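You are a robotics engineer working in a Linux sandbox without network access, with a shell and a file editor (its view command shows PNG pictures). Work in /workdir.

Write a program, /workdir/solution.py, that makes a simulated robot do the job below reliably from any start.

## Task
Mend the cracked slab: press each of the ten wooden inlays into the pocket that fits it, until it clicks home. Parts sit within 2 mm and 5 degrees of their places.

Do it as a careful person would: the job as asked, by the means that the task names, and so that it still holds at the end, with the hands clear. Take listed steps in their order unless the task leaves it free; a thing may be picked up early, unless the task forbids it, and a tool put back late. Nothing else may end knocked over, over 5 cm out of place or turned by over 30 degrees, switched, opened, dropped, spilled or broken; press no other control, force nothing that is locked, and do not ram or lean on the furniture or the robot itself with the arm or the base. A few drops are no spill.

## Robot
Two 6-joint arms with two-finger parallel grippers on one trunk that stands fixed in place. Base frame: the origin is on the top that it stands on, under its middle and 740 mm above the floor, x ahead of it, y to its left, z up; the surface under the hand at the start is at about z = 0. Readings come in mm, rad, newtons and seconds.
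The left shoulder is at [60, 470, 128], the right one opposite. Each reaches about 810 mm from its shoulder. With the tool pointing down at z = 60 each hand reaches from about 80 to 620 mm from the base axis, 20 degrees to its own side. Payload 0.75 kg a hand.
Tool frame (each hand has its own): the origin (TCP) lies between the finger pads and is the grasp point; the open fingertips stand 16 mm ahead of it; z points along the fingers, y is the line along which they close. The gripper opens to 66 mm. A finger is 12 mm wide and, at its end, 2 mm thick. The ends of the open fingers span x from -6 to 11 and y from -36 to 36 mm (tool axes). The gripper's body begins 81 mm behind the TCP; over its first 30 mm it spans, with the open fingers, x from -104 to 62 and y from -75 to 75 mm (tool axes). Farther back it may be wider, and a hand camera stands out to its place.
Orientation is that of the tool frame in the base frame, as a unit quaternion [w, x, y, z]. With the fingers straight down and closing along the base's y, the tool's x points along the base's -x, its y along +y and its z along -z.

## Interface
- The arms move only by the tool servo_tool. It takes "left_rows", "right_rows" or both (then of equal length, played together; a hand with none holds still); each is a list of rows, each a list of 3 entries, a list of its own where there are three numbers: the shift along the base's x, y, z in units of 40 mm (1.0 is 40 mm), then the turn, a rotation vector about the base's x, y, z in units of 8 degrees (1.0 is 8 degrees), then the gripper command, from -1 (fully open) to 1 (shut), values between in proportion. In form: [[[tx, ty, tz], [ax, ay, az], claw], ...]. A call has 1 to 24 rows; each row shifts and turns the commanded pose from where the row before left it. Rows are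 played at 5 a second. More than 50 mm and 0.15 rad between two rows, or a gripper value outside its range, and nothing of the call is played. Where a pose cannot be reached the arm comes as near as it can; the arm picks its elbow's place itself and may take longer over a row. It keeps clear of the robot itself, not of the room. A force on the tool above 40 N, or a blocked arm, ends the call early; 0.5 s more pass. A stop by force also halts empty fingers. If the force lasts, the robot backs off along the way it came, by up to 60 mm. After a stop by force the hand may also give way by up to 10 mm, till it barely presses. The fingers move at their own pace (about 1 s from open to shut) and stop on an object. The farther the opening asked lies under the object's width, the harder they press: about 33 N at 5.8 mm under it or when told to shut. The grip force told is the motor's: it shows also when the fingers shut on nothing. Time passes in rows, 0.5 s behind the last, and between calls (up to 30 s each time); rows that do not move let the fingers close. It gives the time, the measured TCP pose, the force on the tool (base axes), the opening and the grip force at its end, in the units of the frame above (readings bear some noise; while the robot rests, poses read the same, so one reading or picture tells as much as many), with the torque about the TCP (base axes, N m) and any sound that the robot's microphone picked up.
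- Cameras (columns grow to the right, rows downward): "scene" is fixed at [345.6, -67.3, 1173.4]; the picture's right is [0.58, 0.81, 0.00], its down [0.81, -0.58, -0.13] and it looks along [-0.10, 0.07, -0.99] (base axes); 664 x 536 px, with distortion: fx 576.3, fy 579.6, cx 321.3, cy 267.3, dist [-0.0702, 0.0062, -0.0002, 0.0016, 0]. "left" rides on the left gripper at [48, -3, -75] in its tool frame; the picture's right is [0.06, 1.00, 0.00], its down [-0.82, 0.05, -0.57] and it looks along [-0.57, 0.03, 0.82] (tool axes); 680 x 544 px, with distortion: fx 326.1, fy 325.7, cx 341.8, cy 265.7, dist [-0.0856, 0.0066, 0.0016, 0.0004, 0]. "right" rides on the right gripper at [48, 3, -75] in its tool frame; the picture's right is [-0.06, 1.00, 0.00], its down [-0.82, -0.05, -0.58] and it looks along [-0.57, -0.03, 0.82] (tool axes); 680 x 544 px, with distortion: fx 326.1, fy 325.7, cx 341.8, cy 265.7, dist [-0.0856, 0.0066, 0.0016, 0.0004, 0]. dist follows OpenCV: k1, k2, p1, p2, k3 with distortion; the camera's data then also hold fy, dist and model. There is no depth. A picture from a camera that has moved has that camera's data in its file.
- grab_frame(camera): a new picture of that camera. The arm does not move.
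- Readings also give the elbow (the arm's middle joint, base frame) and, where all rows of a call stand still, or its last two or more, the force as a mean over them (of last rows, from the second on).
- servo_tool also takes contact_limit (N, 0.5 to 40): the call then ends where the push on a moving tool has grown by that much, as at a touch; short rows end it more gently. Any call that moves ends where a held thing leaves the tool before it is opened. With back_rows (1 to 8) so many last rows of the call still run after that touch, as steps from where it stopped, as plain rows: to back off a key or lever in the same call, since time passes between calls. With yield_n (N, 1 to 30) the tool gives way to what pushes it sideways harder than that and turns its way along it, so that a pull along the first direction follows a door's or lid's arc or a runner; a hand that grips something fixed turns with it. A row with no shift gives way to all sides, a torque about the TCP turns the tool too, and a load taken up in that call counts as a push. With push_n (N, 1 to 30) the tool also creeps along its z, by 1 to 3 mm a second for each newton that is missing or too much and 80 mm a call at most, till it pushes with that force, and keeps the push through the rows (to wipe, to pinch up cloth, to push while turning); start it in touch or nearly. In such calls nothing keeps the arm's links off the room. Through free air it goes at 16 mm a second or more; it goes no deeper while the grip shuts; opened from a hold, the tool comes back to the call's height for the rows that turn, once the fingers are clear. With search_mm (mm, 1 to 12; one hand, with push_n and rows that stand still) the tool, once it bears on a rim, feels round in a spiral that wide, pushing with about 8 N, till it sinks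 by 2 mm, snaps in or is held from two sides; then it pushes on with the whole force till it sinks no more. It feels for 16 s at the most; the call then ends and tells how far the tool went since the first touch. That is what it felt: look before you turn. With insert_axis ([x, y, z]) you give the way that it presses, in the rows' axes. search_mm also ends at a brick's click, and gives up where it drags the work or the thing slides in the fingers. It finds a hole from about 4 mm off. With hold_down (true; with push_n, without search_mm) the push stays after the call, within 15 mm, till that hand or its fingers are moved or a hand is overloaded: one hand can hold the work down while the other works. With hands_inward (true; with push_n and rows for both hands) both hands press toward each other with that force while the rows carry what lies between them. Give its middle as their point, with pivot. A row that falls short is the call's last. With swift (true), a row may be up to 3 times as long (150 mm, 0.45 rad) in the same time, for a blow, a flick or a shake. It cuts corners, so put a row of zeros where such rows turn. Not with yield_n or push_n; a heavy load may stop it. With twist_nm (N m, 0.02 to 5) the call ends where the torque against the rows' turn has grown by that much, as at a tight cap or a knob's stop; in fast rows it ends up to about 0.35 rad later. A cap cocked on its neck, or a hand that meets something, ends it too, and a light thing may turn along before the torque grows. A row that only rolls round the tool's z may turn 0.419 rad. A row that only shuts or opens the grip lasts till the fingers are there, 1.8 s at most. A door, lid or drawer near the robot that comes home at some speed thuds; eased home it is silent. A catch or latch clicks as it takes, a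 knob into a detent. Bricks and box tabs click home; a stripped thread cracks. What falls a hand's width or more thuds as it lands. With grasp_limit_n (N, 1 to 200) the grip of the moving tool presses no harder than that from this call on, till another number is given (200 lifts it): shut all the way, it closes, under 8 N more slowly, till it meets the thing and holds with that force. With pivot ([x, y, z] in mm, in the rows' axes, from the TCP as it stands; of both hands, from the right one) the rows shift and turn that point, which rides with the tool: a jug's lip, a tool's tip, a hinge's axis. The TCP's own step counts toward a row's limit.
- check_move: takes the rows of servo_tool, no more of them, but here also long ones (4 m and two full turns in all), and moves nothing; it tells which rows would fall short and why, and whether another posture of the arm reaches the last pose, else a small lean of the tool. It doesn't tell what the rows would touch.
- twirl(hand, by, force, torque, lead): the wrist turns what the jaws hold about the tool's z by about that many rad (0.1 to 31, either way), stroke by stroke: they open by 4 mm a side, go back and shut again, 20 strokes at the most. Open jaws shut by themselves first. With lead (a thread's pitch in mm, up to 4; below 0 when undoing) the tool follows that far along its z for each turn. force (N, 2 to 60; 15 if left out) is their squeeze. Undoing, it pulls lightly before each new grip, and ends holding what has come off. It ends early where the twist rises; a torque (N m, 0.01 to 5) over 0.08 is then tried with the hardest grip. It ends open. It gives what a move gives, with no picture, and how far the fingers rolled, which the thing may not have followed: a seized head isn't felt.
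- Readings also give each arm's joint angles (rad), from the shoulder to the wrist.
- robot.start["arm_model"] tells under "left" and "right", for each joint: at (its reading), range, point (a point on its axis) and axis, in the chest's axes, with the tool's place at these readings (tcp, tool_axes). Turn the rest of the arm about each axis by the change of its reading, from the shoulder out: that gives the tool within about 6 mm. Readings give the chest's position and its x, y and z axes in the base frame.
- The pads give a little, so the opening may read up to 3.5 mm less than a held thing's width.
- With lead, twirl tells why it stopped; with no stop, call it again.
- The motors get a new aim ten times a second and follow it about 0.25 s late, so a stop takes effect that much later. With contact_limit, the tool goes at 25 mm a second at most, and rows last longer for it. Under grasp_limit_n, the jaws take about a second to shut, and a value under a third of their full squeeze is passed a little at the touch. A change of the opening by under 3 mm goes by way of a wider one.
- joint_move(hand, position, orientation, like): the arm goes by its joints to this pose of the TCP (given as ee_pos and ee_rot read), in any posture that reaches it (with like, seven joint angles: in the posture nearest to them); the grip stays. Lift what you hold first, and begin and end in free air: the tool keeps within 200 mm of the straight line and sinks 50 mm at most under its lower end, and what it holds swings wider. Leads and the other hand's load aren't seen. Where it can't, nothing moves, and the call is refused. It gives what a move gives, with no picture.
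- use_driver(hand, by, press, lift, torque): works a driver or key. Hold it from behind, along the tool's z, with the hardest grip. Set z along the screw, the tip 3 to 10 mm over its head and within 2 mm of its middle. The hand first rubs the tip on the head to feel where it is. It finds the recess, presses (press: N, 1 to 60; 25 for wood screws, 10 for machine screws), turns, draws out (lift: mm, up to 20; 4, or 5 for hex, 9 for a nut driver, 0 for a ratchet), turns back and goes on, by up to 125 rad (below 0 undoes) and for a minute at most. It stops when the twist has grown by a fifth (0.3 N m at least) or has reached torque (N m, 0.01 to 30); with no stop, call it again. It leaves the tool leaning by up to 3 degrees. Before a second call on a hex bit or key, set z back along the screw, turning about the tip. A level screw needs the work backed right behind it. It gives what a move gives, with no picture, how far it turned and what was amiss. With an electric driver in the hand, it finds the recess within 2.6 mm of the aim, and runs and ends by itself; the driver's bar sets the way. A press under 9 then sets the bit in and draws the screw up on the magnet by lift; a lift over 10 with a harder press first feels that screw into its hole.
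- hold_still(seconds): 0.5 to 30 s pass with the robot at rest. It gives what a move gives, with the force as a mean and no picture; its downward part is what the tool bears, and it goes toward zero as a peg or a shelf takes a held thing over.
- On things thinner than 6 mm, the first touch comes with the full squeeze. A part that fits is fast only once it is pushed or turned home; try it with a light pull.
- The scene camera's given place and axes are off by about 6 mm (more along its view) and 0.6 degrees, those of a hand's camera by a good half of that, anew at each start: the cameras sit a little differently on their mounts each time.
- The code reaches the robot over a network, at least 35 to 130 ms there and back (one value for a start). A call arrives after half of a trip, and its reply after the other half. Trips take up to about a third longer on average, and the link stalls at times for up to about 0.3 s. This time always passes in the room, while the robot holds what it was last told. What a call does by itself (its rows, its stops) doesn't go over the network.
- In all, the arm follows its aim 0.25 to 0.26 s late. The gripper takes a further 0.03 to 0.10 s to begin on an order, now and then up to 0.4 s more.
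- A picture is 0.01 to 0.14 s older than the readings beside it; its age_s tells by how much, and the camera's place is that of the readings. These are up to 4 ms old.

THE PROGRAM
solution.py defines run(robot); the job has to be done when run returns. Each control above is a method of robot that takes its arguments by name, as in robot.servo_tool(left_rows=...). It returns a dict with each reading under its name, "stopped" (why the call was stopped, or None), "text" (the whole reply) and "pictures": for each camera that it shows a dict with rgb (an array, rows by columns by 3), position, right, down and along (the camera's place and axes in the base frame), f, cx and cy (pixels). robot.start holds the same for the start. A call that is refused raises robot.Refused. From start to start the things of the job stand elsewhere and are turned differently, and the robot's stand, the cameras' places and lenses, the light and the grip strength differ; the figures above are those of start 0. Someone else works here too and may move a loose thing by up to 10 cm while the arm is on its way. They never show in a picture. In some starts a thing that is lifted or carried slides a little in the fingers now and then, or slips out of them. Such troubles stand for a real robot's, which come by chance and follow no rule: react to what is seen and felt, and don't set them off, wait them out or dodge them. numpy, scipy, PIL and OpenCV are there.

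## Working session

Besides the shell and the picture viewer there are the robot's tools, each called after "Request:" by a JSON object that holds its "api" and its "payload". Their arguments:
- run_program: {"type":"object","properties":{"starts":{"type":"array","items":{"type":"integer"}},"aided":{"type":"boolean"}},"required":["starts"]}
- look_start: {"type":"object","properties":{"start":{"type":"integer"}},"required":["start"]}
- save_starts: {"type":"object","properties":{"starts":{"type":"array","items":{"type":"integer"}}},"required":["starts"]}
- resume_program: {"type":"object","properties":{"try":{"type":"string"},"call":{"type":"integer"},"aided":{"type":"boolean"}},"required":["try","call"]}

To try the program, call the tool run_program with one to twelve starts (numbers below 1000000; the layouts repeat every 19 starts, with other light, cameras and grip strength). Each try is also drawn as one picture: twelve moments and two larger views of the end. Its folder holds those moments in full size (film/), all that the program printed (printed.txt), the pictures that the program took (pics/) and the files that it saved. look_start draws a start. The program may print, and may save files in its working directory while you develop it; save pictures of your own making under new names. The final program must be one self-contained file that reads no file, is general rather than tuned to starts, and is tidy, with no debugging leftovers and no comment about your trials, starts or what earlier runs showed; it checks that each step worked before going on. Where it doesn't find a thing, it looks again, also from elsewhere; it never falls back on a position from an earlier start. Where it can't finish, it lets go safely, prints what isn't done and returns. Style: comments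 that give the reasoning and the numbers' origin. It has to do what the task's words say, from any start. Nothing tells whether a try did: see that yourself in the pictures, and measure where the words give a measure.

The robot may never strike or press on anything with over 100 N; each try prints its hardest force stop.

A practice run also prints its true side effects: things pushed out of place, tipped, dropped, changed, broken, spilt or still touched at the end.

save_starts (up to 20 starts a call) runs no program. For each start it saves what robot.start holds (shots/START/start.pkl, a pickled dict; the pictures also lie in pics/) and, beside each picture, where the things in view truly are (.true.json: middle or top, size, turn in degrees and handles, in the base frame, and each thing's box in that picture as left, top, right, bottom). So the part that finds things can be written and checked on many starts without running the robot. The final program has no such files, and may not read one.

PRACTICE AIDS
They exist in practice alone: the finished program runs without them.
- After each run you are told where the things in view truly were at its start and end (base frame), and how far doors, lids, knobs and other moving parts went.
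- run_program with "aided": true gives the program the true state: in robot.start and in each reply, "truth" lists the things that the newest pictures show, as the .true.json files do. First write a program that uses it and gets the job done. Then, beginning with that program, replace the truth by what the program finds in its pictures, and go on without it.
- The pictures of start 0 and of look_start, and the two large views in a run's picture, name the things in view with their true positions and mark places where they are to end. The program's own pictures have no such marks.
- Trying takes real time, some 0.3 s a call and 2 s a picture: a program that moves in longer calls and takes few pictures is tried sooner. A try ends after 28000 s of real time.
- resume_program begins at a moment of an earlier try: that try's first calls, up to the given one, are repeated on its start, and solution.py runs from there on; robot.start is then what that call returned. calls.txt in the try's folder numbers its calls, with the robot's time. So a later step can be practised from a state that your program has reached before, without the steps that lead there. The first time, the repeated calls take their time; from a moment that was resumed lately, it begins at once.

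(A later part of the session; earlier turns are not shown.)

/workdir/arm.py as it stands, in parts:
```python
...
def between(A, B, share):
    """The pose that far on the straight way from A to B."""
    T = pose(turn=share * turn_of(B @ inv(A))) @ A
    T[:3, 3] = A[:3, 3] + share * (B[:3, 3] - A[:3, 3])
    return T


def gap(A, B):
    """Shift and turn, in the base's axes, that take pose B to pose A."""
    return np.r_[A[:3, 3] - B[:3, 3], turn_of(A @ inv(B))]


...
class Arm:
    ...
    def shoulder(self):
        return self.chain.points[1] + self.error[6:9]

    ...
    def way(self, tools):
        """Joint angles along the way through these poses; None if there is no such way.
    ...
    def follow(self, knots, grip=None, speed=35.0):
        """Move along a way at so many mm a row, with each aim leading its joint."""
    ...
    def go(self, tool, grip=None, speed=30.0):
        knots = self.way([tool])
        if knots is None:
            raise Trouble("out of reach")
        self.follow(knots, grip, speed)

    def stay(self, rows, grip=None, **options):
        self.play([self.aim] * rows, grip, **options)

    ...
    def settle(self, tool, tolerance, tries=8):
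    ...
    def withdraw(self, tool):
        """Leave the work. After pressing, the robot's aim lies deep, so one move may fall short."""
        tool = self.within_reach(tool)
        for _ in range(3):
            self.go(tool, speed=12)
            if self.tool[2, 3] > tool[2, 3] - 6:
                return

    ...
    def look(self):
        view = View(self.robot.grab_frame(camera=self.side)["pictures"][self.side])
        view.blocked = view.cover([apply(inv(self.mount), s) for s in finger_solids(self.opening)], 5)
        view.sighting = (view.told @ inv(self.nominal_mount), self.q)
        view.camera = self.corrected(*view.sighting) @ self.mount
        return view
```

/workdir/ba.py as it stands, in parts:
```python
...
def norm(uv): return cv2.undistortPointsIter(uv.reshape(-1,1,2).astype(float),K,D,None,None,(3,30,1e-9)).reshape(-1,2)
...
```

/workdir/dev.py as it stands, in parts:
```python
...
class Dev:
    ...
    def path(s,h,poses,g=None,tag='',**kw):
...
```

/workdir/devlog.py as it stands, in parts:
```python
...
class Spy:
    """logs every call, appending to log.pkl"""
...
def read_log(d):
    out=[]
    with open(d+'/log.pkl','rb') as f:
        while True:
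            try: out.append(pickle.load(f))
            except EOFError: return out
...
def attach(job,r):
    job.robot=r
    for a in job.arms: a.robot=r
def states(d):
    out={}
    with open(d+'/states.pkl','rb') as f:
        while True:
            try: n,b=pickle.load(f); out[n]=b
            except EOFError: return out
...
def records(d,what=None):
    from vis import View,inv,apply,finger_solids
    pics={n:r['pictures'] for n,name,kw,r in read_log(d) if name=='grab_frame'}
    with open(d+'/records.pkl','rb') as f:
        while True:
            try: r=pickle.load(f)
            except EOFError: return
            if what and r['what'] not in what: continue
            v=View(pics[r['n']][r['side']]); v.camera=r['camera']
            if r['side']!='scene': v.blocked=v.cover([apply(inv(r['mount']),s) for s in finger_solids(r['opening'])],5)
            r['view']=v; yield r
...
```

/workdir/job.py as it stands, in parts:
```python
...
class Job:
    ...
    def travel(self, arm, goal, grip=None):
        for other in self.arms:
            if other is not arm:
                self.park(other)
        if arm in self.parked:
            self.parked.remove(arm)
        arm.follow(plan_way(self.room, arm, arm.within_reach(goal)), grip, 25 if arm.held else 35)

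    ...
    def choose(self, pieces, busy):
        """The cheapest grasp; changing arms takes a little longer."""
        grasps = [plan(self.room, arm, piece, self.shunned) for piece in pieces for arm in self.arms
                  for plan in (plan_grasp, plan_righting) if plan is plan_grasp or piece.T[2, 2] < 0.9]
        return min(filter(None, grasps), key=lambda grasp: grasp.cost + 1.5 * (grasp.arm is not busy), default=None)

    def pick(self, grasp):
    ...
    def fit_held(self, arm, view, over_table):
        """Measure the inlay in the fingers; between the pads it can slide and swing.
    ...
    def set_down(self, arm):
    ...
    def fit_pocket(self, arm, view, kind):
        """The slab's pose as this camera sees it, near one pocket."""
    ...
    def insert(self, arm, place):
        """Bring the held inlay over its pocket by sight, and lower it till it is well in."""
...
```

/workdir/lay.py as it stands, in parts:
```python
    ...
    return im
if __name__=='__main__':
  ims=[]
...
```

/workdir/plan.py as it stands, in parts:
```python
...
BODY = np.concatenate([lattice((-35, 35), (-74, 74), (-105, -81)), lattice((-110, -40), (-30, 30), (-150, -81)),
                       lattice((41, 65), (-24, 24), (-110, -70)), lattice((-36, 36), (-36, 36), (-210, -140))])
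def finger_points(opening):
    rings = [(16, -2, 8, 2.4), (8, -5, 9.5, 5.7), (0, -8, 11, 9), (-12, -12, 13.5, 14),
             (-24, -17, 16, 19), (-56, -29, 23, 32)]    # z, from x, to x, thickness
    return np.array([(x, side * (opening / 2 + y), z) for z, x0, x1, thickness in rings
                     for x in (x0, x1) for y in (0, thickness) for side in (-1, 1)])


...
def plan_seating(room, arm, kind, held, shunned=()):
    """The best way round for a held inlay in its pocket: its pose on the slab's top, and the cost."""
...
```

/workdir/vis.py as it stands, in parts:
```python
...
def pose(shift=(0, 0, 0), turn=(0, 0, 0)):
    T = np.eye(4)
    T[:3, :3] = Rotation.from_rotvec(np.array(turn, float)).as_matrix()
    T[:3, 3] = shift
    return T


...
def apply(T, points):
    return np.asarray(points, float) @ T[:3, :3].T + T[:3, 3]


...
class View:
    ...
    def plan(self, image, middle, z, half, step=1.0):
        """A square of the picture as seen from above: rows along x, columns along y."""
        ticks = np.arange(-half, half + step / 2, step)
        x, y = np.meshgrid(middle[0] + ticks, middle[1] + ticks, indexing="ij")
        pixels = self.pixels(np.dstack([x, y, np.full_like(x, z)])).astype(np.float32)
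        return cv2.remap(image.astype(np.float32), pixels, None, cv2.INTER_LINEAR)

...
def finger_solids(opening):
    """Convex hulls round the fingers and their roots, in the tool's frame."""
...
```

```bash
cd /workdir; grep -n -A22 "call 67" runs/016_start1/printed.txt | cut -c1-200 | head -12;  grep -A14 "call 203" runs/016_start1/printed.txt | cut -c1-200; grep -A6 "call 174" runs/016_start4/printed.txt | cut -c1-200; cat > show.py <<'E'
"""show.py run n n n ... : the pictures of these calls (or the next picture after), side by side"""
import sys,cv2
from devlog import *
def mosaic(ims,cols=3,name='v/a.png',scale=1):
    ims=[cv2.resize(i,(int(680*scale),int(544*scale)),interpolation=cv2.INTER_AREA) for i in ims]
    cols=min(cols,len(ims))
    while len(ims)%cols: ims.append(ims[0]*0)
    cv2.imwrite(name,np.vstack([np.hstack(ims[i:i+cols]) for i in range(0,len(ims),cols)]))
if __name__=='__main__':
    ims=[]
    for a in sys.argv[1:]:
        if not a.isdigit(): P={n:r['pictures'] for n,name,kw,r in read_log('runs/'+a) if name=='grab_frame'}; continue
        n=min(m for m in P if m>=int(a)); (c,p),=P[n].items(); im=np.ascontiguousarray(np.asarray(p['rgb'])[...,::-1]); cv2.putText(im,str(n),(5,20),0,.7,(255,255,255),2); ims.append(im)
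    mosaic(ims,scale=0.8)
E
python show.py 016_start1 68 70 204 016_start4 175 183 532
```

```text
51:pick butterfly 48 left 0.4 [119.5 -63.1  11. ] call 67
52-  examine butterfly 48 True 0.99 196 [2.1 0.3 0.4 0.3 0.  0.1]
53-  refit 0.05 10 [ 3.8  2.7  0.3 -0.   0.   0.2]
54-Trying again: the butterfly 48 is not where it was
55-  scene slab 0.93 [-0.1  0.2 -0.9 -0.  -0.  -0. ]
56-survey [('b40', 168, 297), ('r30', 104, 118), ('b80', 484, 100), ('b88', 289, -436), ('r16', 490, -38), ('b56', 383, -360), ('r22', 447, -252), ('b48', 178, -88)]
57-pick round 22 right 0.0 [ 447.3 -252.5   11. ] call 77
58-  examine round 22 True 1.00 144 [ 0.4 -0.5  2.4 -0.2 -0.8  1.5]
59-  refit 1.00 144 [ 0.1 -0.  -0.4 -0.2 -1.  -1.4]
60-      settled 0 [ 1.2  0.2 -0.7  0.3 -0.  -0.4]
61-  shut 20.4 22
62-  held 1.00 91 [ 2.1  0.   0.5  0.2 -1.8  0.1]
pick butterfly 48 left 3.5 [178.2 -87.8  11. ] call 203
  examine butterfly 40 True 0.82 158 [10.8  5.9 24.9  1.1 -2.6  1.8]
pick butterfly 40 right 0.0 [188.5 -82.1  35.9] call 206
  refit 0.53 104 [-2.9 -4.7 -7.8  1.  -3.7 -2.9]
Trying again: the butterfly 40 is not where it was
  scene slab 0.92 [ 0.1 -0.3 -1.  -0.  -0.   0. ]
survey [('b40', 168, 297), ('b88', 289, -436), ('r16', 490, -38), ('b48', 179, -88)]
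pick butterfly 48 left 3.5 [178.6 -87.6  11. ] call 215
  examine butterfly 40 True 0.77 148 [ 8.9  5.9 23.   1.3 -2.5  2.6]
pick butterfly 40 right 0.5 [187. -82.  34.] call 218
  refit 0.92 184 [-4.2 -3.3  4.3  1.5  1.3  0.3]
  refit 0.78 152 [ 3.   0.8 -6.2  0.8 -2.  -0. ]
      settled 1 [-0.8 -0.9 -1.  -0.4 -0.2 -0.1]
  shut 0.0 7.9
Trying again: the fingers missed the butterfly 40
pick butterfly 40 right 7.1 [ 229.4 -511.7   11. ] call 174
Trying again: the butterfly 40 is no longer there
  scene slab 0.95 [-0.3 -0.1 -1.1  0.  -0.  -0.1]
survey [('r30', 260, 246), ('b40', 326, 234), ('b88', 598, -122), ('b80', 656, 69), ('b72', 485, 358), ('b40', 229, -512)]
pick butterfly 40 right 7.2 [ 229.4 -511.7   11. ] call 182
  examine butterfly 48 True 0.92 209 [-1.1  3.3  0.4  1.8 -0.4  0.8]
    #185 268.1  ["right hand out of reach, approached as far as the arm can: row 1 (row 1: the arm would meet the robot's body; short by 17.0 mm and 0.035 rad)"]
```

View /workdir/v/a.png

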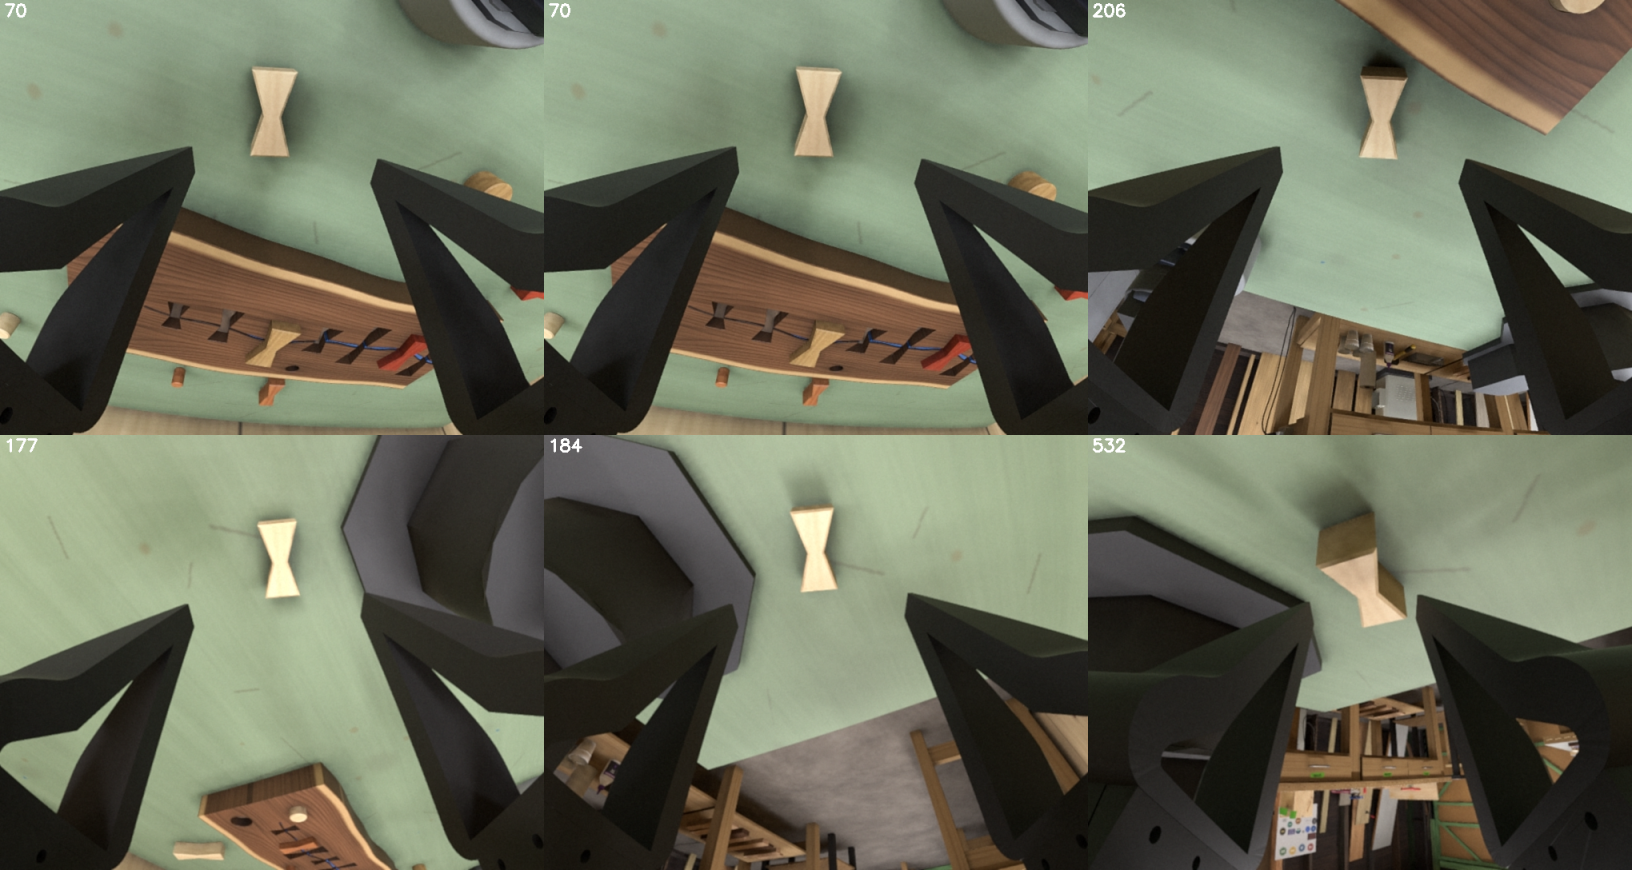

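```bash
cd /workdir; cat > solution.py <<'E'
import sys; sys.path.insert(0,'/workdir')
from job import *
from devlog import *
import re
def rows_to(A,poses):
    out=[]; last=A.aim
    for p in poses:
        s=gap(p,last); out.append([(s[:3]/40).tolist(),(s[3:]/(8*DEG)).tolist(),A.claw]); last=p
    return out
def run(robot):
    L,A=Arm(robot,'left'),Arm(robot,'right')
    L.go(pose((300,400,250))@DOWN); A.go(pose((330,-470,120))@DOWN)
    sh=A.shoulder.copy(); sh[2]=0; out=[]; first=True
    for az in (0,-50,60):
      for yaw in (0,45,90,135,180,-135,-90,-45):
        def tool(r,lean,z=15): return pose(sh,(0,0,az*DEG))@pose((r,0,z))@pose(turn=(0,lean*DEG,0))@pose(turn=(0,0,yaw*DEG))@DOWN@pose(-TIP)
        k=A.way([tool(290,0,60)])
        if k is None: print(az,yaw,'no way'); continue
        A.follow(k,speed=44)
        line=[]
        for lean,op in ((0,30),(0,66),(15,30),(30,30)) if az==0 else ((0,30),(20,30)):
            if A.grip!=op: A.stay(1,grip=op)
            A.claw=1-2*op/66
            rs=np.arange(270,85,-8.0)
            r=robot.check_move(right_rows=rows_to(A,[tool(x,lean) for x in rs]))
            if first: print(r['text'],[k for k in r]); first=False
            m=re.search(r"row (\d+): ([^;]*); short by ([\d.]+)",r['text'])
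            line.append((lean,op,rs[int(m[1])-1]+float(m[3]),m[2][-22:]) if m else (lean,op,None,r['text'][:80]))
            out.append((az,yaw,lean,op,rs,[tool(x,lean) for x in rs],r['text']))
        print(az,yaw,line)
    pickle.dump((robot.start,out),open('map.pkl','wb'))
E
```

```text
(no output)
```

Request:
{"api": "run_program", "payload": {"starts": [0]}}

```text
start 0: the program ran to its end; ended at 108 s after 98 calls; force stops 0; side effects: none; picture: runs/017_start0/film.png
truly, at the start (base frame, mm): butterfly inlay middle [300.0, -306.0, 11.0], turned 79.0 degrees; butterfly inlay middle [375.0, 494.0, 11.0], turned -77.0 degrees; butterfly inlay middle [368.0, 394.0, 11.0], turned 138.0 degrees; butterfly inlay middle [163.0, 23.0, 11.0], turned 138.0 degrees; butterfly inlay middle [550.0, 137.0, 11.0], turned 86.0 degrees; butterfly inlay middle [240.0, -493.0, 11.0], turned -126.0 degrees; butterfly inlay middle [432.0, 291.0, 11.0], turned 178.0 degrees; round inlay middle [159.0, 89.0, 11.0], turned 60.0 degrees; round inlay middle [119.0, -188.0, 11.0], turned 9.0 degrees; round inlay middle [523.0, -78.0, 11.0], turned -71.0 degrees; cracked slab middle [318.0, 0.0, 15.0], turned -90.0 degrees
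truly, at the end (base frame, mm): butterfly inlay middle [300.0, -306.0, 11.0], turned 79.0 degrees; butterfly inlay middle [375.0, 494.0, 11.0], turned -77.0 degrees; butterfly inlay middle [368.0, 394.0, 11.0], turned 138.0 degrees; butterfly inlay middle [163.0, 23.0, 11.0], turned 138.0 degrees; butterfly inlay middle [550.0, 137.0, 11.0], turned 86.0 degrees; butterfly inlay middle [240.0, -493.0, 11.0], turned -126.0 degrees; butterfly inlay middle [432.0, 291.0, 11.0], turned 178.0 degrees; round inlay middle [159.0, 89.0, 11.0], turned 60.0 degrees; round inlay middle [119.0, -188.0, 11.0], turned 9.0 degrees; round inlay middle [523.0, -78.0, 11.0], turned -71.0 degrees; cracked slab middle [318.0, 0.0, 15.0], turned -90.0 degrees
7.0), " meet the robot's body"), (15, 30, np.float64(138.0), " meet the robot's body"), (30, 30, np.float64(120.0), " meet the robot's body")]
0 180 no way
0 -135 [(0, 30, np.float64(150.0), " meet the robot's body"), (0, 66, np.float64(166.0), " meet the robot's body"), (15, 30, np.float64(132.0), " meet the robot's body"), (30, 30, np.float64(117.0), " meet the robot's body")]
0 -90 [(0, 30, np.float64(149.0), " meet the robot's body"), (0, 66, np.float64(167.0), " meet the robot's body"), (15, 30, np.float64(132.0), " meet the robot's body"), (30, 30, np.float64(119.0), " meet the robot's body")]
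0 -45 [(0, 30, np.float64(154.0), " meet the robot's body"), (0, 66, np.float64(167.0), " meet the robot's body"), (15, 30, np.float64(134.0), " meet the robot's body"), (30, 30, np.float64(120.0), " meet the robot's body")]
-50 0 [(0, 30, np.float64(133.0), " meet the robot's body"), (20, 30, np.float64(116.0), " meet the robot's body")]
-50 45 [(0, 30, np.float64(158.0), " meet the robot's body"), (20, 30, np.float64(133.0), " meet the robot's body")]
-50 90 [(0, 30, np.float64(153.0), " meet the robot's body"), (20, 30, np.float64(131.0), " meet the robot's body")]
-50 135 [(0, 30, np.float64(156.0), " meet the robot's body"), (20, 30, np.float64(129.0), " meet the robot's body")]
-50 180 no way
-50 -135 [(0, 30, np.float64(161.0), " meet the robot's body"), (20, 30, np.float64(135.0), " meet the robot's body")]
-50 -90 [(0, 30, np.float64(154.0), " meet the robot's body"), (20, 30, np.float64(131.0), " meet the robot's body")]
-50 -45 [(0, 30, np.float64(153.0), " meet the robot's body"), (20, 30, np.float64(124.0), " meet the robot's body")]
60 0 [(0, 30, np.float64(140.0), " meet the robot's body"), (20, 30, np.float64(120.0), " meet the robot's body")]
60 45 [(0, 30, np.float64(149.0), " meet the robot's body"), (20, 30, np.float64(123.0), " meet the robot's body")]
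60 90 [(0, 30, np.float64(153.0), " meet the robot's body"), (20, 30, np.float64(131.0), " meet the robot's body")]
60 135 [(0, 30, np.float64(158.0), " meet the robot's body"), (20, 30, np.float64(134.0), " meet the robot's body")]
60 180 no way
60 -135 [(0, 30, np.float64(149.0), " meet the robot's body"), (20, 30, np.float64(126.0), " meet the robot's body")]
60 -90 [(0, 30, np.float64(151.0), " meet the robot's body"), (20, 30, np.float64(129.0), " meet the robot's body")]
60 -45 [(0, 30, np.float64(154.0), " meet the robot's body"), (20, 30, np.float64(129.0), " meet the robot's body")]
```

```bash
cd /workdir; cut -c1-900 runs/017_start0/printed.txt | sed 's/np.float64//g' | head -8
```

```text
right hand would fall short: row 18, 19, 20, 21, 22, 23, 24 (row 18: the arm would meet the robot's body; short by 4.0 mm and 0.0 rad; no clear posture reaches the last pose from here) ['stopped', 'text', 'right hand would fall short', 'pictures']
0 0 [(0, 30, (138.0), " meet the robot's body"), (0, 66, (134.0), " meet the robot's body"), (15, 30, (118.0), " meet the robot's body"), (30, 30, (112.0), " meet the robot's body")]
0 45 [(0, 30, (148.0), " meet the robot's body"), (0, 66, (161.0), " meet the robot's body"), (15, 30, (127.0), " meet the robot's body"), (30, 30, (116.0), " meet the robot's body")]
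0 90 [(0, 30, (148.0), " meet the robot's body"), (0, 66, (166.0), " meet the robot's body"), (15, 30, (131.0), " meet the robot's body"), (30, 30, (118.0), " meet the robot's body")]
0 135 [(0, 30, (155.0), " meet the robot's body"), (0, 66, (167.0), " meet the robot's body"), (15, 30, (138.0), " meet the robot's body"), (30, 30, (120.0), " meet the robot's body")]
0 180 no way
0 -135 [(0, 30, (150.0), " meet the robot's body"), (0, 66, (166.0), " meet the robot's body"), (15, 30, (132.0), " meet the robot's body"), (30, 30, (117.0), " meet the robot's body")]
0 -90 [(0, 30, (149.0), " meet the robot's body"), (0, 66, (167.0), " meet the robot's body"), (15, 30, (132.0), " meet the robot's body"), (30, 30, (119.0), " meet the robot's body")]
```

```bash
cd /workdir; cat > t6.py <<'E'
from job import *
from devlog import *
import re
start,out=pickle.load(open('runs/017_start0/map.pkl','rb'))
class R: pass
r=R(); r.start=start; A=Arm(r,'right'); print(A.chain.points[:2])
ax=A.chain.points[0]
im=np.full((520,700,3),255,'u1')
for az,yaw,lean,op,rs,tools,text in out:
    m=re.search(r"row (\d+): ([^;]*); short by ([\d.]+)",text); i=int(m[1])-1
    T=between(tools[i],tools[i-1],float(m[3])/8)
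    roots=np.concatenate(finger_solids(op))
    for P,c in ((finger_points(op),(0,0,255)),(roots,(0,160,0)),(BODY,(255,0,0))):
        p=apply(T,P); rr=np.linalg.norm(p[:,:2]-ax[:2],axis=1)
        for a,z in zip(rr,p[:,2]): cv2.circle(im,(int(a*3),int(500-z*2)),1,c,-1)
for x in range(0,240,20): cv2.putText(im,str(x),(x*3,515),0,.4,(0,0,0)); cv2.line(im,(x*3,0),(x*3,500),(200,200,200))
for z in range(0,250,20): cv2.putText(im,str(z),(0,500-z*2),0,.4,(0,0,0)); cv2.line(im,(0,500-z*2),(700,500-z*2),(200,200,200))
f=cv2.imread('runs/017_start0/film/'+sorted(os.listdir('runs/017_start0/film'))[5]); print(f.shape)
f=cv2.resize(f,None,fx=520/f.shape[0],fy=520/f.shape[0])
cv2.imwrite('v/a.png',np.hstack([im,f]))
E
python t6.py
```

```text
[[  60.  -469.8   79.8]
 [  60.  -469.8  127.8]]
(400, 640, 3)
```

View /workdir/v/a.png

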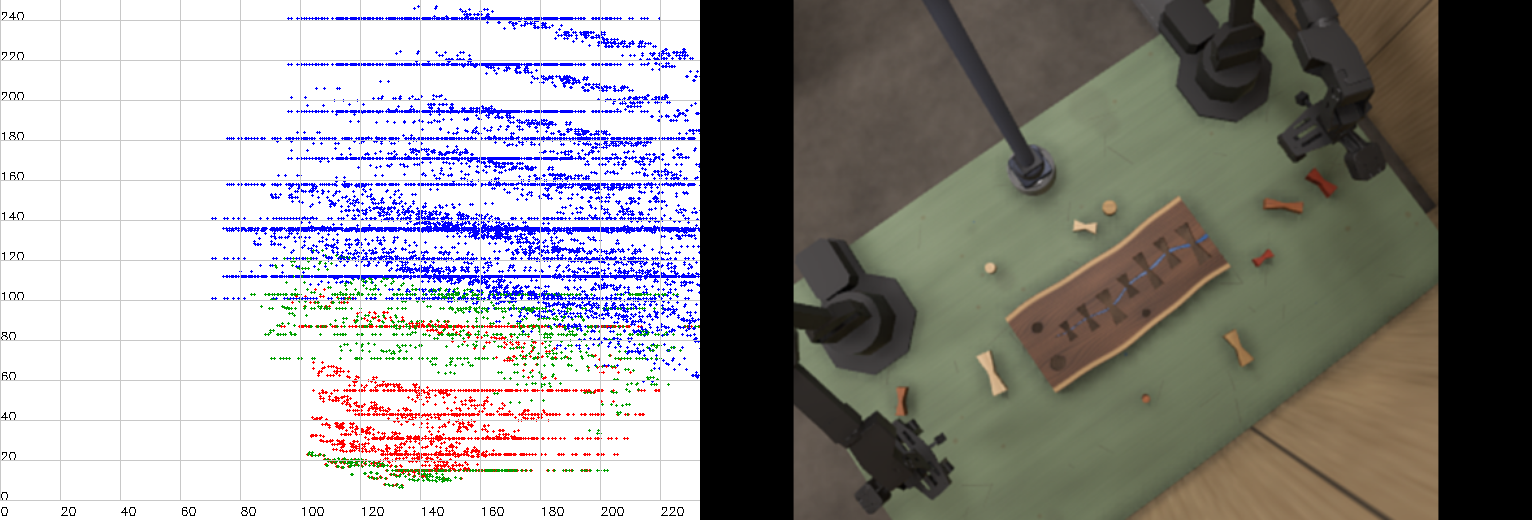

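```bash
cd /workdir; for s in 1 2; do grep -E "^deliver|hover|  down|settled" runs/016_start$s/printed.txt | grep -B1 -E "^deliver|hover|  down" | grep -v "^--" | awk '/^deliver/{n=$2$3; next} /settled/{st=$1 " " $2; next} /hover/{h=$0; next} /down/{printf "%s %s %s %s\n", n, substr(st,1,9), h, $0}' | sed 's/butterfly/b/; s/round/r/; s/  */ /g' | cut -c1-130; done
```

```text
b64 settled 7 hover [-0.1 0.2 2. -0.1 0.4 0.2] down [ 0.4 0. -7. -0.2 0.1 -0.4] [0.4 0.4 3.7]
b72 settled 2 hover [ 0. 0.4 3.3 0. -0.2 -0.2] down [-0.1 0.9 -4. 0.7 0.3 -0.3] [ 0.4 -1.6 2.4]
r22 settled 1 hover [-0.3 -0.2 2.6 0.1 -0.2 0. ] down [ 0.1 0.3 -8.1 -0.1 -0.2 -0.1] [1.1 0.3 2.8]
b56 unsettled hover [-0.2 -0.8 3.7 -0.1 -0. -0.1] down [-1.5 -2.4 -0.6 -0.7 0.4 -0.1] [ 1. 3. 11.3]
b56 settled 3 hover [-0.3 -0.4 2.1 -0. -0.1 0. ] down [-0.6 -0.3 -1.5 -0.3 0.1 -0. ] [ 1.6 2.2 10.8]
b56 settled 4 hover [ 0.6 0.3 2.2 -0.1 -0.3 -0. ] down [ 1. 0.7 -7. -0.1 -0.3 0. ] [0.2 1.3 2.8]
r30 settled 1 hover [-0.2 -0.3 2.1 -0.3 -0. 0.6] down [ 0.5 -0.3 -5.5 0.3 -0.4 0.2] [2.3 3.2 2.6]
b80 unsettled hover [ 0.2 0.7 4.3 -0.4 -0.1 0.2] down [ 1.2 -0.3 -0.6 -0.6 -0.4 0.3] [-0.6 -0.4 5.7]
b80 settled 2 hover [ 0.3 -0.5 3.5 -0.1 0. 0.3] down [ 0.1 -0.6 -1.4 0. 0. 0.2] [ 0.4 0.5 12.7]
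b80 unsettled hover [ 0.6 -0.4 3.6 -0.1 -0.1 -0.2] down [-0.1 0.1 -6.9 -0.3 -0.1 -0.2] [ 0.4 -0.3 3.3]
r16 unsettled hover [-0.3 0.1 4.5 0.6 -0.1 -1. ] down [ 2. -0.7 -4.6 0.2 -0.5 -0.6] [ 1.4 -2.1 3.2]
b40 unsettled hover [-0. 0.5 3.1 0.4 0.2 -0.2] down [ 0.6 -0.2 -6.1 0.7 -0. -0.3] [0.4 2. 3.7]
b88 settled 2 hover [-0.7 -0. 3.4 -0.1 0.5 -0.1] down [ 0.5 -0.3 -1. -0.2 0. -0.1] [-3. 2.8 15. ]
b88 settled 5 hover [ 0.5 0.1 2.3 -0.2 -0.7 -0.2] down [-0.4 0.5 -8.5 0.1 0. 0.1] [-1. 1.3 2.2]
b48 settled 2 hover [ 0.2 0.3 3.9 -0.2 0.3 0.4] down [ 0.3 0.4 -4.7 -0.4 -0.2 0.3] [-0.4 -0.1 2.4]
b64 settled 1 hover [-0. 0.4 2.8 0.1 0.3 -0.2] down [ 0.2 0.3 -7.5 -0.1 -0.3 -0.2] [ 1.9 -1.3 4. ]
b72 settled 6 hover [ 0.4 0. 3.4 0. -0.4 -0.2] down [-1.6 0.2 -0.2 0.2 0.3 -0.2] [-0.9 -0.3 10.8]
b72 unsettled hover [-0. -0.2 1.3 0.5 0. -0.1] down [-2.1 0.2 -0.4 0.5 0.5 -0.2] [-1.1 2. 8.6]
b72 settled 5 hover [-0.5 0.1 1.9 -0.2 0.5 -0.2] down [ 0.9 -0.1 -7.7 -0.2 -0. -0.1] [-0.2 -0.5 2.6]
b80 settled 1 hover [ 0.3 -0.2 3. -0.1 0.2 -0. ] down [ 1.4 -0.7 -1.4 -0.1 -0.3 -0. ] [-1.5 3.3 15.4]
b80 settled 3 hover [-0.1 -0.5 2. -0. -0.3 -0. ] down [ 1.1 0.3 -6.8 -0.1 -0.6 0. ] [ 1.7 -2.3 4.3]
r16 settled 6 hover [ 0.3 0. 3.3 0.8 -0.1 -0.3] down [ 1.7 -3.6 -0.9 -0.3 -0.7 -0.2] [-0.3 -0.4 1.8]
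r16 settled 4 hover [ 0.1 0.2 2. 0.2 0.1 -0.2] down [ 1.6 -0.6 -3.8 -0.3 -0.7 -0.3] [ 0.8 -0.8 3.1]
b56 unsettled hover [-0.8 -0.9 2.4 -0.3 0.6 -0.3] down [ 1.3 -0.6 -4.7 0.1 0.2 -0.3] [ 2.7 -4.4 2.6]
b40 unsettled hover [-0.7 0.1 2.1 0. 0. 0.3] down [-2.4 2.6 0.9 0.9 0.6 -0.1] [ 3.1 -7.7 8.6]
b40 settled 3 hover [-0.2 -0.5 3.8 -0.3 -0.1 0.5] down [-1. 0.1 -0.8 0.4 0.3 0. ] [ 2.8 -6.1 7.8]
b40 settled 5 hover [-0.3 0.6 3.5 0.5 -0.1 0.3] down [-1. 0.5 -0.4 0.4 0.6 -0.3] [-0.3 -2.7 9.6]
b40 settled 4 hover [-0. 0.1 2.5 0.1 -0.7 0.5] down [ 0.4 -0.3 -0.8 -0.1 -0.1 0.5] [-1.6 0.5 6.8]
b40 settled 1 hover [ 0.5 0.1 1.9 -0.1 -0.2 -0.1] down [ 0.3 -0.2 -0.7 0. 0. -0.4] [ 4.7 -8.4 4.3]
b40 settled 3 hover [ 0.4 -0.8 3.3 -0.4 -0.1 0.9] down [-0.5 0.1 -0. 0.1 0.3 0.1] [0.3 0.1 5.3]
b40 unsettled hover [-0.4 -0.8 1.7 -0.3 0.1 -0. ] down [-1.3 -0.4 -0.5 0.2 0.8 -0.2] [ 2. -3.3 13.1]
b40 settled 6 hover [ 0.1 0.2 2.5 -0.2 0.1 0.4] down [ 0.1 -0.1 -1.4 -0.2 0.2 0.1] [ 0.1 -4.2 10.8]
b40 settled 3 hover [-0.1 -0.2 2.1 -0.3 0.4 0.5] down [-0.1 -0.4 -7.9 0.4 -0.3 0.3] [ 8.9 12.1 0.1]
b88 unsettled hover [-0.2 -0.2 2.6 -0.2 0.3 -0.2] down [-0.1 0.2 -7.9 -0.2 -0. 0. ] [ 0.7 -1.1 3.5]
r30 unsettled hover [-0.4 0.8 3.5 0.8 0.4 0.2] down [ 0.2 -1.8 -1.5 0. 0.5 0.2] [0.5 0.8 9.6]
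r30 settled 5 hover [-0.9 0.1 3. 0.3 0.7 -0. ] down [-1.7 -1.3 -0.9 -0.1 0.9 0.1] [ 0.5 0.7 11.9]
r30 settled 6 hover [ 0.3 -0.3 1.9 0.2 0.1 0.1] down [ 0.2 -1.2 -1.2 -0.2 0.4 -0.1] [-2.1 -0.4 10.5]
r30 settled 3 hover [-0.3 0.1 2.4 -0.1 0. -0.1] down [-2.4 -1.5 -0.6 -0.6 0.5 -0. ] [ 0.6 -0.4 12.5]
r30 settled 2 hover [ 0.1 -0.1 2.5 -0. -0.6 0.1] down [-3.4 2.1 0.4 0.4 0.7 -0.2] [-0.1 0.1 13.4]
r30 unsettled hover [-0.3 -0.7 2.5 -0.1 -0.2 -0.4] down [ 0.2 -0.7 -8. 0.1 -0.3 -0.2] [-0.6 0. 2.2]
b48 settled 4 hover [ 0.1 0.1 2.6 -0.5 0.4 0.4] down [ 0.8 -0.2 -4.9 -0.6 -0. 0.2] [0.1 0.1 2. ]
r22 unsettled hover [-0.1 0. 6.9 1.5 -0.4 0.5] down [ 0.9 -2.2 -1.7 0.5 -0.4 -0.2] [-3.4 -4.9 0.4]
r22 settled 6 hover [-0.5 0.1 3.4 0.2 0.3 -0.5] down [ 0.4 -0.1 -6.9 -0.2 0.2 -0.3] [0.7 1.4 2. ]
```

```bash
cd /workdir; cat >> devlog.py <<'E'
def resume(robot,d,n,at=None):
    """the job as it stood at call n of that try"""
    job=pickle.loads(states('/workdir/runs/'+d)[n]); attach(job,Spy(robot,n)); return job
E
cat > solution.py <<'E'
import sys; sys.path.insert(0,'/workdir')
import plan
plan.GRIP_DEPTH=13
from job import *
import job as J, arm as AR
from devlog import *
import devlog
def run(robot):
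    job=resume(robot,'016_start2',20); room=job.room
    rng=np.random.default_rng(1)
    AR.say=lambda *a:None; J.say=lambda *a:None
    for name in ('butterfly 64','round 16'):
        piece=[p for p in room.loose if p.kind.name==name][0]
        job.pick(job.choose([piece],None)); arm=[a for a in job.arms if a.held][0]; kind=arm.held.kind
        place,_=plan_seating(room,arm,kind,arm.held.T); slab=room.slab
        def tool_at(h,x=0,y=0): return slab@pose((x,y,h))@place@inv(arm.held.T)
        def offset(): return six(inv(slab@place)@arm.tool@arm.held.T)/U
        def measure():
            view=arm.look(); job.fit_held(arm,view,False); return job.fit_pocket(arm,view,kind)
        job.travel(arm,tool_at(24)); slab=measure()
        for trial in range(12):
            arm.withdraw(tool_at(10)); arm.go(tool_at(4),speed=8); s0=slab; slab=measure()
            a=rng.uniform(0,6.28); d=2*np.array([np.cos(a),np.sin(a)])
            arm.settle(tool_at(3,*d),np.r_[.8,.8,1.5,DEG,DEG,.8*DEG],3)
            arm.go(tool_at(-6,*d),speed=2.5); o=offset(); t0=arm.reply['clock']
            print(name,trial,'slab moved',gap(slab,s0)[:2],'rim',o,arm.force)
            if o[2]<-2.5: continue
            try:
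              if trial%2==0:
                arm.stay(2,push_n=8,search_mm=4,insert_axis=[0,0,-1])
                print('    search %.1fs'%(arm.reply['clock']-t0),offset(),arm.force,arm.reply['text'].split('\n')[-1][:200])
              else:
                for r in (0,1.0,1.8):
                    z=offset()[2]
                    pts=[tool_at(z)] if r==0 else [tool_at(z,r*np.cos(b),r*np.sin(b)) for b in np.arange(9)*np.pi/4]+[tool_at(z)]
                    arm.follow(arm.way(pts),speed=0.8)
                    print('    wiggle',r,'%.1fs'%(arm.reply['clock']-t0),offset(),arm.force)
                    if offset()[2]<-2.5: break
            except Trouble as e: print('    T',e,offset())
        arm.withdraw(tool_at(24)); job.set_down(arm)
E
```

```text
(no output)
```

Request:
{"api": "resume_program", "payload": {"try": "016_start2", "call": 20}}

```text
start 2: the program ran to its end; ended at 375 s after 218 calls; force stops 0; side effects: none; picture: runs/018_start2/film.png
truly, at the start (base frame, mm): butterfly inlay middle [451.0, -348.0, 11.0], turned -15.0 degrees; butterfly inlay middle [200.0, 201.0, 11.0], turned -75.0 degrees; butterfly inlay middle [378.0, 515.0, 11.0], turned -48.0 degrees; butterfly inlay middle [419.0, -174.0, 11.0], turned -107.0 degrees; butterfly inlay middle [272.0, 452.0, 11.0], turned 29.0 degrees; butterfly inlay middle [533.0, 197.0, 11.0], turned 25.0 degrees; butterfly inlay middle [584.0, 389.0, 11.0], turned -58.0 degrees; round inlay middle [418.0, 388.0, 11.0], turned 147.0 degrees; round inlay middle [655.0, -185.0, 11.0], turned 55.0 degrees; round inlay middle [235.0, 139.0, 11.0], turned -74.0 degrees; cracked slab middle [368.0, 100.0, 15.0], turned -90.0 degrees
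truly, at the end (base frame, mm): butterfly inlay middle [451.0, -348.0, 11.0], turned -15.0 degrees; butterfly inlay middle [378.0, 515.0, 11.0], turned -48.0 degrees; butterfly inlay middle [419.0, -174.0, 11.0], turned -107.0 degrees; butterfly inlay middle [272.0, 452.0, 11.0], turned 29.0 degrees; butterfly inlay middle [533.0, 197.0, 11.0], turned 25.0 degrees; butterfly inlay middle [584.0, 389.0, 11.0], turned -58.0 degrees; round inlay middle [418.0, 388.0, 11.0], turned 147.0 degrees; round inlay middle [655.0, -185.0, 11.0], turned 55.0 degrees; round inlay middle [506.0, 254.0, 11.0], turned -89.0 degrees; cracked slab middle [366.0, 101.0, 15.0], turned -89.0 degrees
row 2 (left hand): it sank and bears again, or is held from two sides; the commanded pose is now the measured one [-0.   0.7 -6.8 -1.1 -1.2  0.1]
butterfly 64 11 slab moved [-0.4  0.4] rim [ 0.3 -0.2 -1.4 -0.2 -0.5 -0. ] [0.5 1.3 7.4]
    wiggle 0 1.0s [ 0.4  0.1 -4.   0.1 -0.1  0.1] [-3.9  2.9 -0.1]
round 16 0 slab moved [ 0.  -0.3] rim [-1.3  3.6 -2.9  0.2 -0.4  0.1] [ 4.4 -4.3  5. ]
round 16 1 slab moved [-0.3  0.3] rim [-0.5 -3.1 -2.3 -0.5 -0.   0.2] [0.3 0.4 4.9]
    wiggle 0 1.6s [-0.2 -3.5 -2.5 -0.4 -0.2 -0.1] [ 2.1 -3.   8.2]
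round 16 2 slab moved [ 0.2 -0.1] rim [-0.2  1.  -1.9 -0.  -0.2  0.1] [ 0.8 -1.3  2.6]
    #162 274.4 stopped in row 2 (left hand): it sank and bears again, or is held from two sides; the commanded pose is now the measured one []
    T stopped in row 2 (left hand): it sank and bears again, or is held from two sides; the commanded pose is now the measured one [  2.    0.1 -10.   -0.6  -1.   -0. ]
round 16 3 slab moved [ 0. -0.] rim [-0.3 -0.4  0.9 -0.5 -0.4  0. ] [ 0.4 -0.6  2.5]
    wiggle 0 1.0s [ 0.2 -1.5  2.2 -0.3  0.1 -0.1] [-6.4  7.3 -0.5]
    wiggle 1.0 4.0s [ 1.1 -2.3  3.4 -0.1 -0.3 -0.1] [ 2.4 -0.9 -0.4]
    wiggle 1.8 8.6s [ 1.2 -1.3  3.7 -0.2 -0.2  0.1] [ 6.8 -5.6 -0.2]
round 16 4 slab moved [ 0.3 -0.1] rim [-0.6  2.6 -2.9 -0.  -0.   0.2] [-3.2  1.3  6.3]
round 16 5 slab moved [-0.4 -0.1] rim [-1.3 -0.7 -1.9 -0.2 -0.1 -0.1] [ 0.  -0.2  1.7]
    wiggle 0 1.2s [-0.9 -0.6 -2.7 -0.1 -0.1 -0.1] [-7.5  6.7  1.4]
round 16 6 slab moved [0.2 0.2] rim [ 0.7  1.9 -3.   0.  -0.6 -0. ] [ 2.2 -3.1  6.3]
round 16 7 slab moved [-0.1  0.1] rim [-0.  -0.4 -2.5 -0.2 -0.3 -0.1] [ 0.7 -1.9  2.6]
    wiggle 0 1.0s [ 0.4 -0.  -1.9 -0.1  0.1 -0.1] [-6.8  6.6 -0.9]
    wiggle 1.0 3.8s [ 0.6 -0.9 -2.3 -0.1 -0.2  0.2] [ 4.8 -4.9  0.1]
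    wiggle 1.8 8.2s [ 1.  -0.8 -2.9 -0.1 -0.2  0.1] [ 6.6 -5.9  0.1]
round 16 8 slab moved [ 0.1 -0.3] rim [ 1.5 -2.4 -1.  -0.5 -0.4 -0.1] [ 0.9 -0.3  3.3]
    #211 339.7 stopped in row 2 (left hand): it sank and bears again, or is held from two sides; the commanded pose is now the measured one []
    T stopped in row 2 (left hand): it sank and bears again, or is held from two sides; the commanded pose is now the measured one [ 2.  -0.4 -9.7 -0.3 -0.8  0.5]
round 16 9 slab moved [-0.   0.1] rim [-1.   2.2 -2.9  0.1 -0.2 -0. ] [0.2 0.1 8.3]
round 16 10 slab moved [ 0.1 -0.1] rim [-0.7 -1.2 -3.  -0.8 -0.1  0. ] [ 5.8 -5.9  3.7]
round 16 11 slab moved [-0.1  0.1] rim [ 3.3 -1.6 -3.1 -0.3 -0.6  0.2] [-1.8  3.1  1.8]
```

```bash
cd /workdir; cut -c1-260 $(ls -d runs/* | tail -1)/printed.txt | sed 's/  */ /g'
```

```text
butterfly 64 0 slab moved [-0.2 -0.1] rim [-2.3 0. -1. -0.2 0.1 -0.4] [-0.6 1.4 16.6]
 #38 78.4 stopped in row 2 (left hand): it sank and bears again, or is held from two sides; the commanded pose is now the measured one []
 T stopped in row 2 (left hand): it sank and bears again, or is held from two sides; the commanded pose is now the measured one [ 0.8 0. -7.8 0.2 0.3 -0.6]
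butterfly 64 1 slab moved [-0. 0.3] rim [ 1.5 -1.5 -1. -0.5 -0.4 -0.2] [-3.9 1.4 8.7]
 wiggle 0 1.3s [ 0.3 0.1 -5.1 0. 0.3 0.1] [0.4 1.5 3. ]
butterfly 64 2 slab moved [ 0.1 -0.3] rim [ 1.7 1. -0.9 -0.2 -0.4 0.1] [-0.9 -0.3 7.4]
 #52 96.2 stopped in row 2 (left hand): it sank and bears again, or is held from two sides; the commanded pose is now the measured one []
 T stopped in row 2 (left hand): it sank and bears again, or is held from two sides; the commanded pose is now the measured one [ 0.7 0.2 -7.5 -0.4 0.1 0.1]
butterfly 64 3 slab moved [0.3 0.1] rim [ 3.7 -0.3 -0.8 -0. -0.8 0.4] [-0.6 -1.1 10. ]
 wiggle 0 1.8s [ 3.6 -0.2 -0.8 -0.2 -0.7 0.1] [ 1. -2.4 8.8]
 wiggle 1.0 5.0s [-0.4 0. -2.1 0. 0.2 0. ] [ 3.6 -1.7 -1.8]
 wiggle 1.8 9.6s [-0.6 0.4 -5.2 0.4 0.3 0. ] [ 7.6 -4.7 -3.4]
butterfly 64 4 slab moved [-0.9 0.4] rim [-1.3 2.1 0.2 -0. 0. 0.1] [ 0.1 -0.9 12.6]
 #69 130.5 stopped in row 2 (left hand): it sank and bears again, or is held from two sides; the commanded pose is now the measured one []
 T stopped in row 2 (left hand): it sank and bears again, or is held from two sides; the commanded pose is now the measured one [-0.6 0.2 -6.8 -0.2 0.2 -0.2]
butterfly 64 5 slab moved [-0.8 0.7] rim [-1.7 -0.5 -0.5 -0.2 0.2 0. ] [-0.2 0.9 15. ]
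 wiggle 0 1.4s [-0.7 -0.6 -0.4 -0.3 -0.1 0.2] [-7.1 5.1 5.4]
 wiggle 1.0 4.5s [ 0.7 -0.6 -2.5 -0.2 -0.2 0.1] [ 3.6 -0.8 -1.8]
 wiggle 1.8 8.9s [ 0.7 -0.2 -4.3 -0. 0.2 -0.1] [ 4.7 -2.2 -2.2]
butterfly 64 6 slab moved [ 0.4 -0.2] rim [ 1.4 -1.8 -0.1 -0.1 -0.2 0.3] [-1.9 2.7 11.7]
 #86 162.0 stopped in row 2 (left hand): it sank and bears again, or is held from two sides; the commanded pose is now the measured one []
 T stopped in row 2 (left hand): it sank and bears again, or is held from two sides; the commanded pose is now the measured one [ 0.2 0. -6.6 -0.4 -0. -0.2]
butterfly 64 7 slab moved [-0.2 0. ] rim [-1.2 0.4 -0.7 0. -0.1 0.4] [-2.2 -0.5 9.3]
 wiggle 0 1.2s [-1.1 0. -0.9 0.1 0.1 0.2] [-5.2 3.7 4.7]
 wiggle 1.0 4.4s [ 0.2 -0.1 -2.8 -0. 0.3 0. ] [ 5.9 -3.5 -1.3]
butterfly 64 8 slab moved [-0. -0.3] rim [ 0.2 0.2 -3.3 -0. -0.4 0. ] [1.8 0.2 2. ]
butterfly 64 9 slab moved [-0.1 0.2] rim [ 2.1 -0.6 -0.8 -0.3 -0. 0.2] [-2.6 1.2 14.6]
 wiggle 0 1.3s [ 1.9 -0.5 -0.9 -0. -0.6 -0.1] [ 4.5 -2.5 2.6]
 wiggle 1.0 4.1s [ 0.4 -0.1 -1.4 0.1 -0.2 0.1] [ 2.2 0.5 -1.3]
 wiggle 1.8 8.5s [ 0.4 -0.1 -4.6 0.2 0.2 0.4] [ 5.4 -2.5 -0.9]
butterfly 64 10 slab moved [0.3 0.1] rim [ 0.6 -2.7 -0.4 -0. -0.3 -0. ] [-0.2 0.4 13.2]
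 #113 210.9 stopped in row 2 (left hand): it sank and bears again, or is held from two sides; the commanded pose is now the measured one []
 T stopped in row 2 (left hand): it sank and bears again, or is held from two sides; the commanded pose is now the measured one [-0. 0.7 -6.8 -1.1 -1.2 0.1]
butterfly 64 11 slab moved [-0.4 0.4] rim [ 0.3 -0.2 -1.4 -0.2 -0.5 -0. ] [0.5 1.3 7.4]
 wiggle 0 1.0s [ 0.4 0.1 -4. 0.1 -0.1 0.1] [-3.9 2.9 -0.1]
round 16 0 slab moved [ 0. -0.3] rim [-1.3 3.6 -2.9 0.2 -0.4 0.1] [ 4.4 -4.3 5. ]
round 16 1 slab moved [-0.3 0.3] rim [-0.5 -3.1 -2.3 -0.5 -0. 0.2] [0.3 0.4 4.9]
 wiggle 0 1.6s [-0.2 -3.5 -2.5 -0.4 -0.2 -0.1] [ 2.1 -3. 8.2]
round 16 2 slab moved [ 0.2 -0.1] rim [-0.2 1. -1.9 -0. -0.2 0.1] [ 0.8 -1.3 2.6]
 #162 274.4 stopped in row 2 (left hand): it sank and bears again, or is held from two sides; the commanded pose is now the measured one []
 T stopped in row 2 (left hand): it sank and bears again, or is held from two sides; the commanded pose is now the measured one [ 2. 0.1 -10. -0.6 -1. -0. ]
round 16 3 slab moved [ 0. -0.] rim [-0.3 -0.4 0.9 -0.5 -0.4 0. ] [ 0.4 -0.6 2.5]
 wiggle 0 1.0s [ 0.2 -1.5 2.2 -0.3 0.1 -0.1] [-6.4 7.3 -0.5]
 wiggle 1.0 4.0s [ 1.1 -2.3 3.4 -0.1 -0.3 -0.1] [ 2.4 -0.9 -0.4]
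 wiggle 1.8 8.6s [ 1.2 -1.3 3.7 -0.2 -0.2 0.1] [ 6.8 -5.6 -0.2]
round 16 4 slab moved [ 0.3 -0.1] rim [-0.6 2.6 -2.9 -0. -0. 0.2] [-3.2 1.3 6.3]
round 16 5 slab moved [-0.4 -0.1] rim [-1.3 -0.7 -1.9 -0.2 -0.1 -0.1] [ 0. -0.2 1.7]
 wiggle 0 1.2s [-0.9 -0.6 -2.7 -0.1 -0.1 -0.1] [-7.5 6.7 1.4]
round 16 6 slab moved [0.2 0.2] rim [ 0.7 1.9 -3. 0. -0.6 -0. ] [ 2.2 -3.1 6.3]
round 16 7 slab moved [-0.1 0.1] rim [-0. -0.4 -2.5 -0.2 -0.3 -0.1] [ 0.7 -1.9 2.6]
 wiggle 0 1.0s [ 0.4 -0. -1.9 -0.1 0.1 -0.1] [-6.8 6.6 -0.9]
 wiggle 1.0 3.8s [ 0.6 -0.9 -2.3 -0.1 -0.2 0.2] [ 4.8 -4.9 0.1]
 wiggle 1.8 8.2s [ 1. -0.8 -2.9 -0.1 -0.2 0.1] [ 6.6 -5.9 0.1]
round 16 8 slab moved [ 0.1 -0.3] rim [ 1.5 -2.4 -1. -0.5 -0.4 -0.1] [ 0.9 -0.3 3.3]
 #211 339.7 stopped in row 2 (left hand): it sank and bears again, or is held from two sides; the commanded pose is now the measured one []
 T stopped in row 2 (left hand): it sank and bears again, or is held from two sides; the commanded pose is now the measured one [ 2. -0.4 -9.7 -0.3 -0.8 0.5]
round 16 9 slab moved [-0. 0.1] rim [-1. 2.2 -2.9 0.1 -0.2 -0. ] [0.2 0.1 8.3]
round 16 10 slab moved [ 0.1 -0.1] rim [-0.7 -1.2 -3. -0.8 -0.1 0. ] [ 5.8 -5.9 3.7]
round 16 11 slab moved [-0.1 0.1] rim [ 3.3 -1.6 -3.1 -0.3 -0.6 0.2] [-1.8 3.1 1.8]
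```

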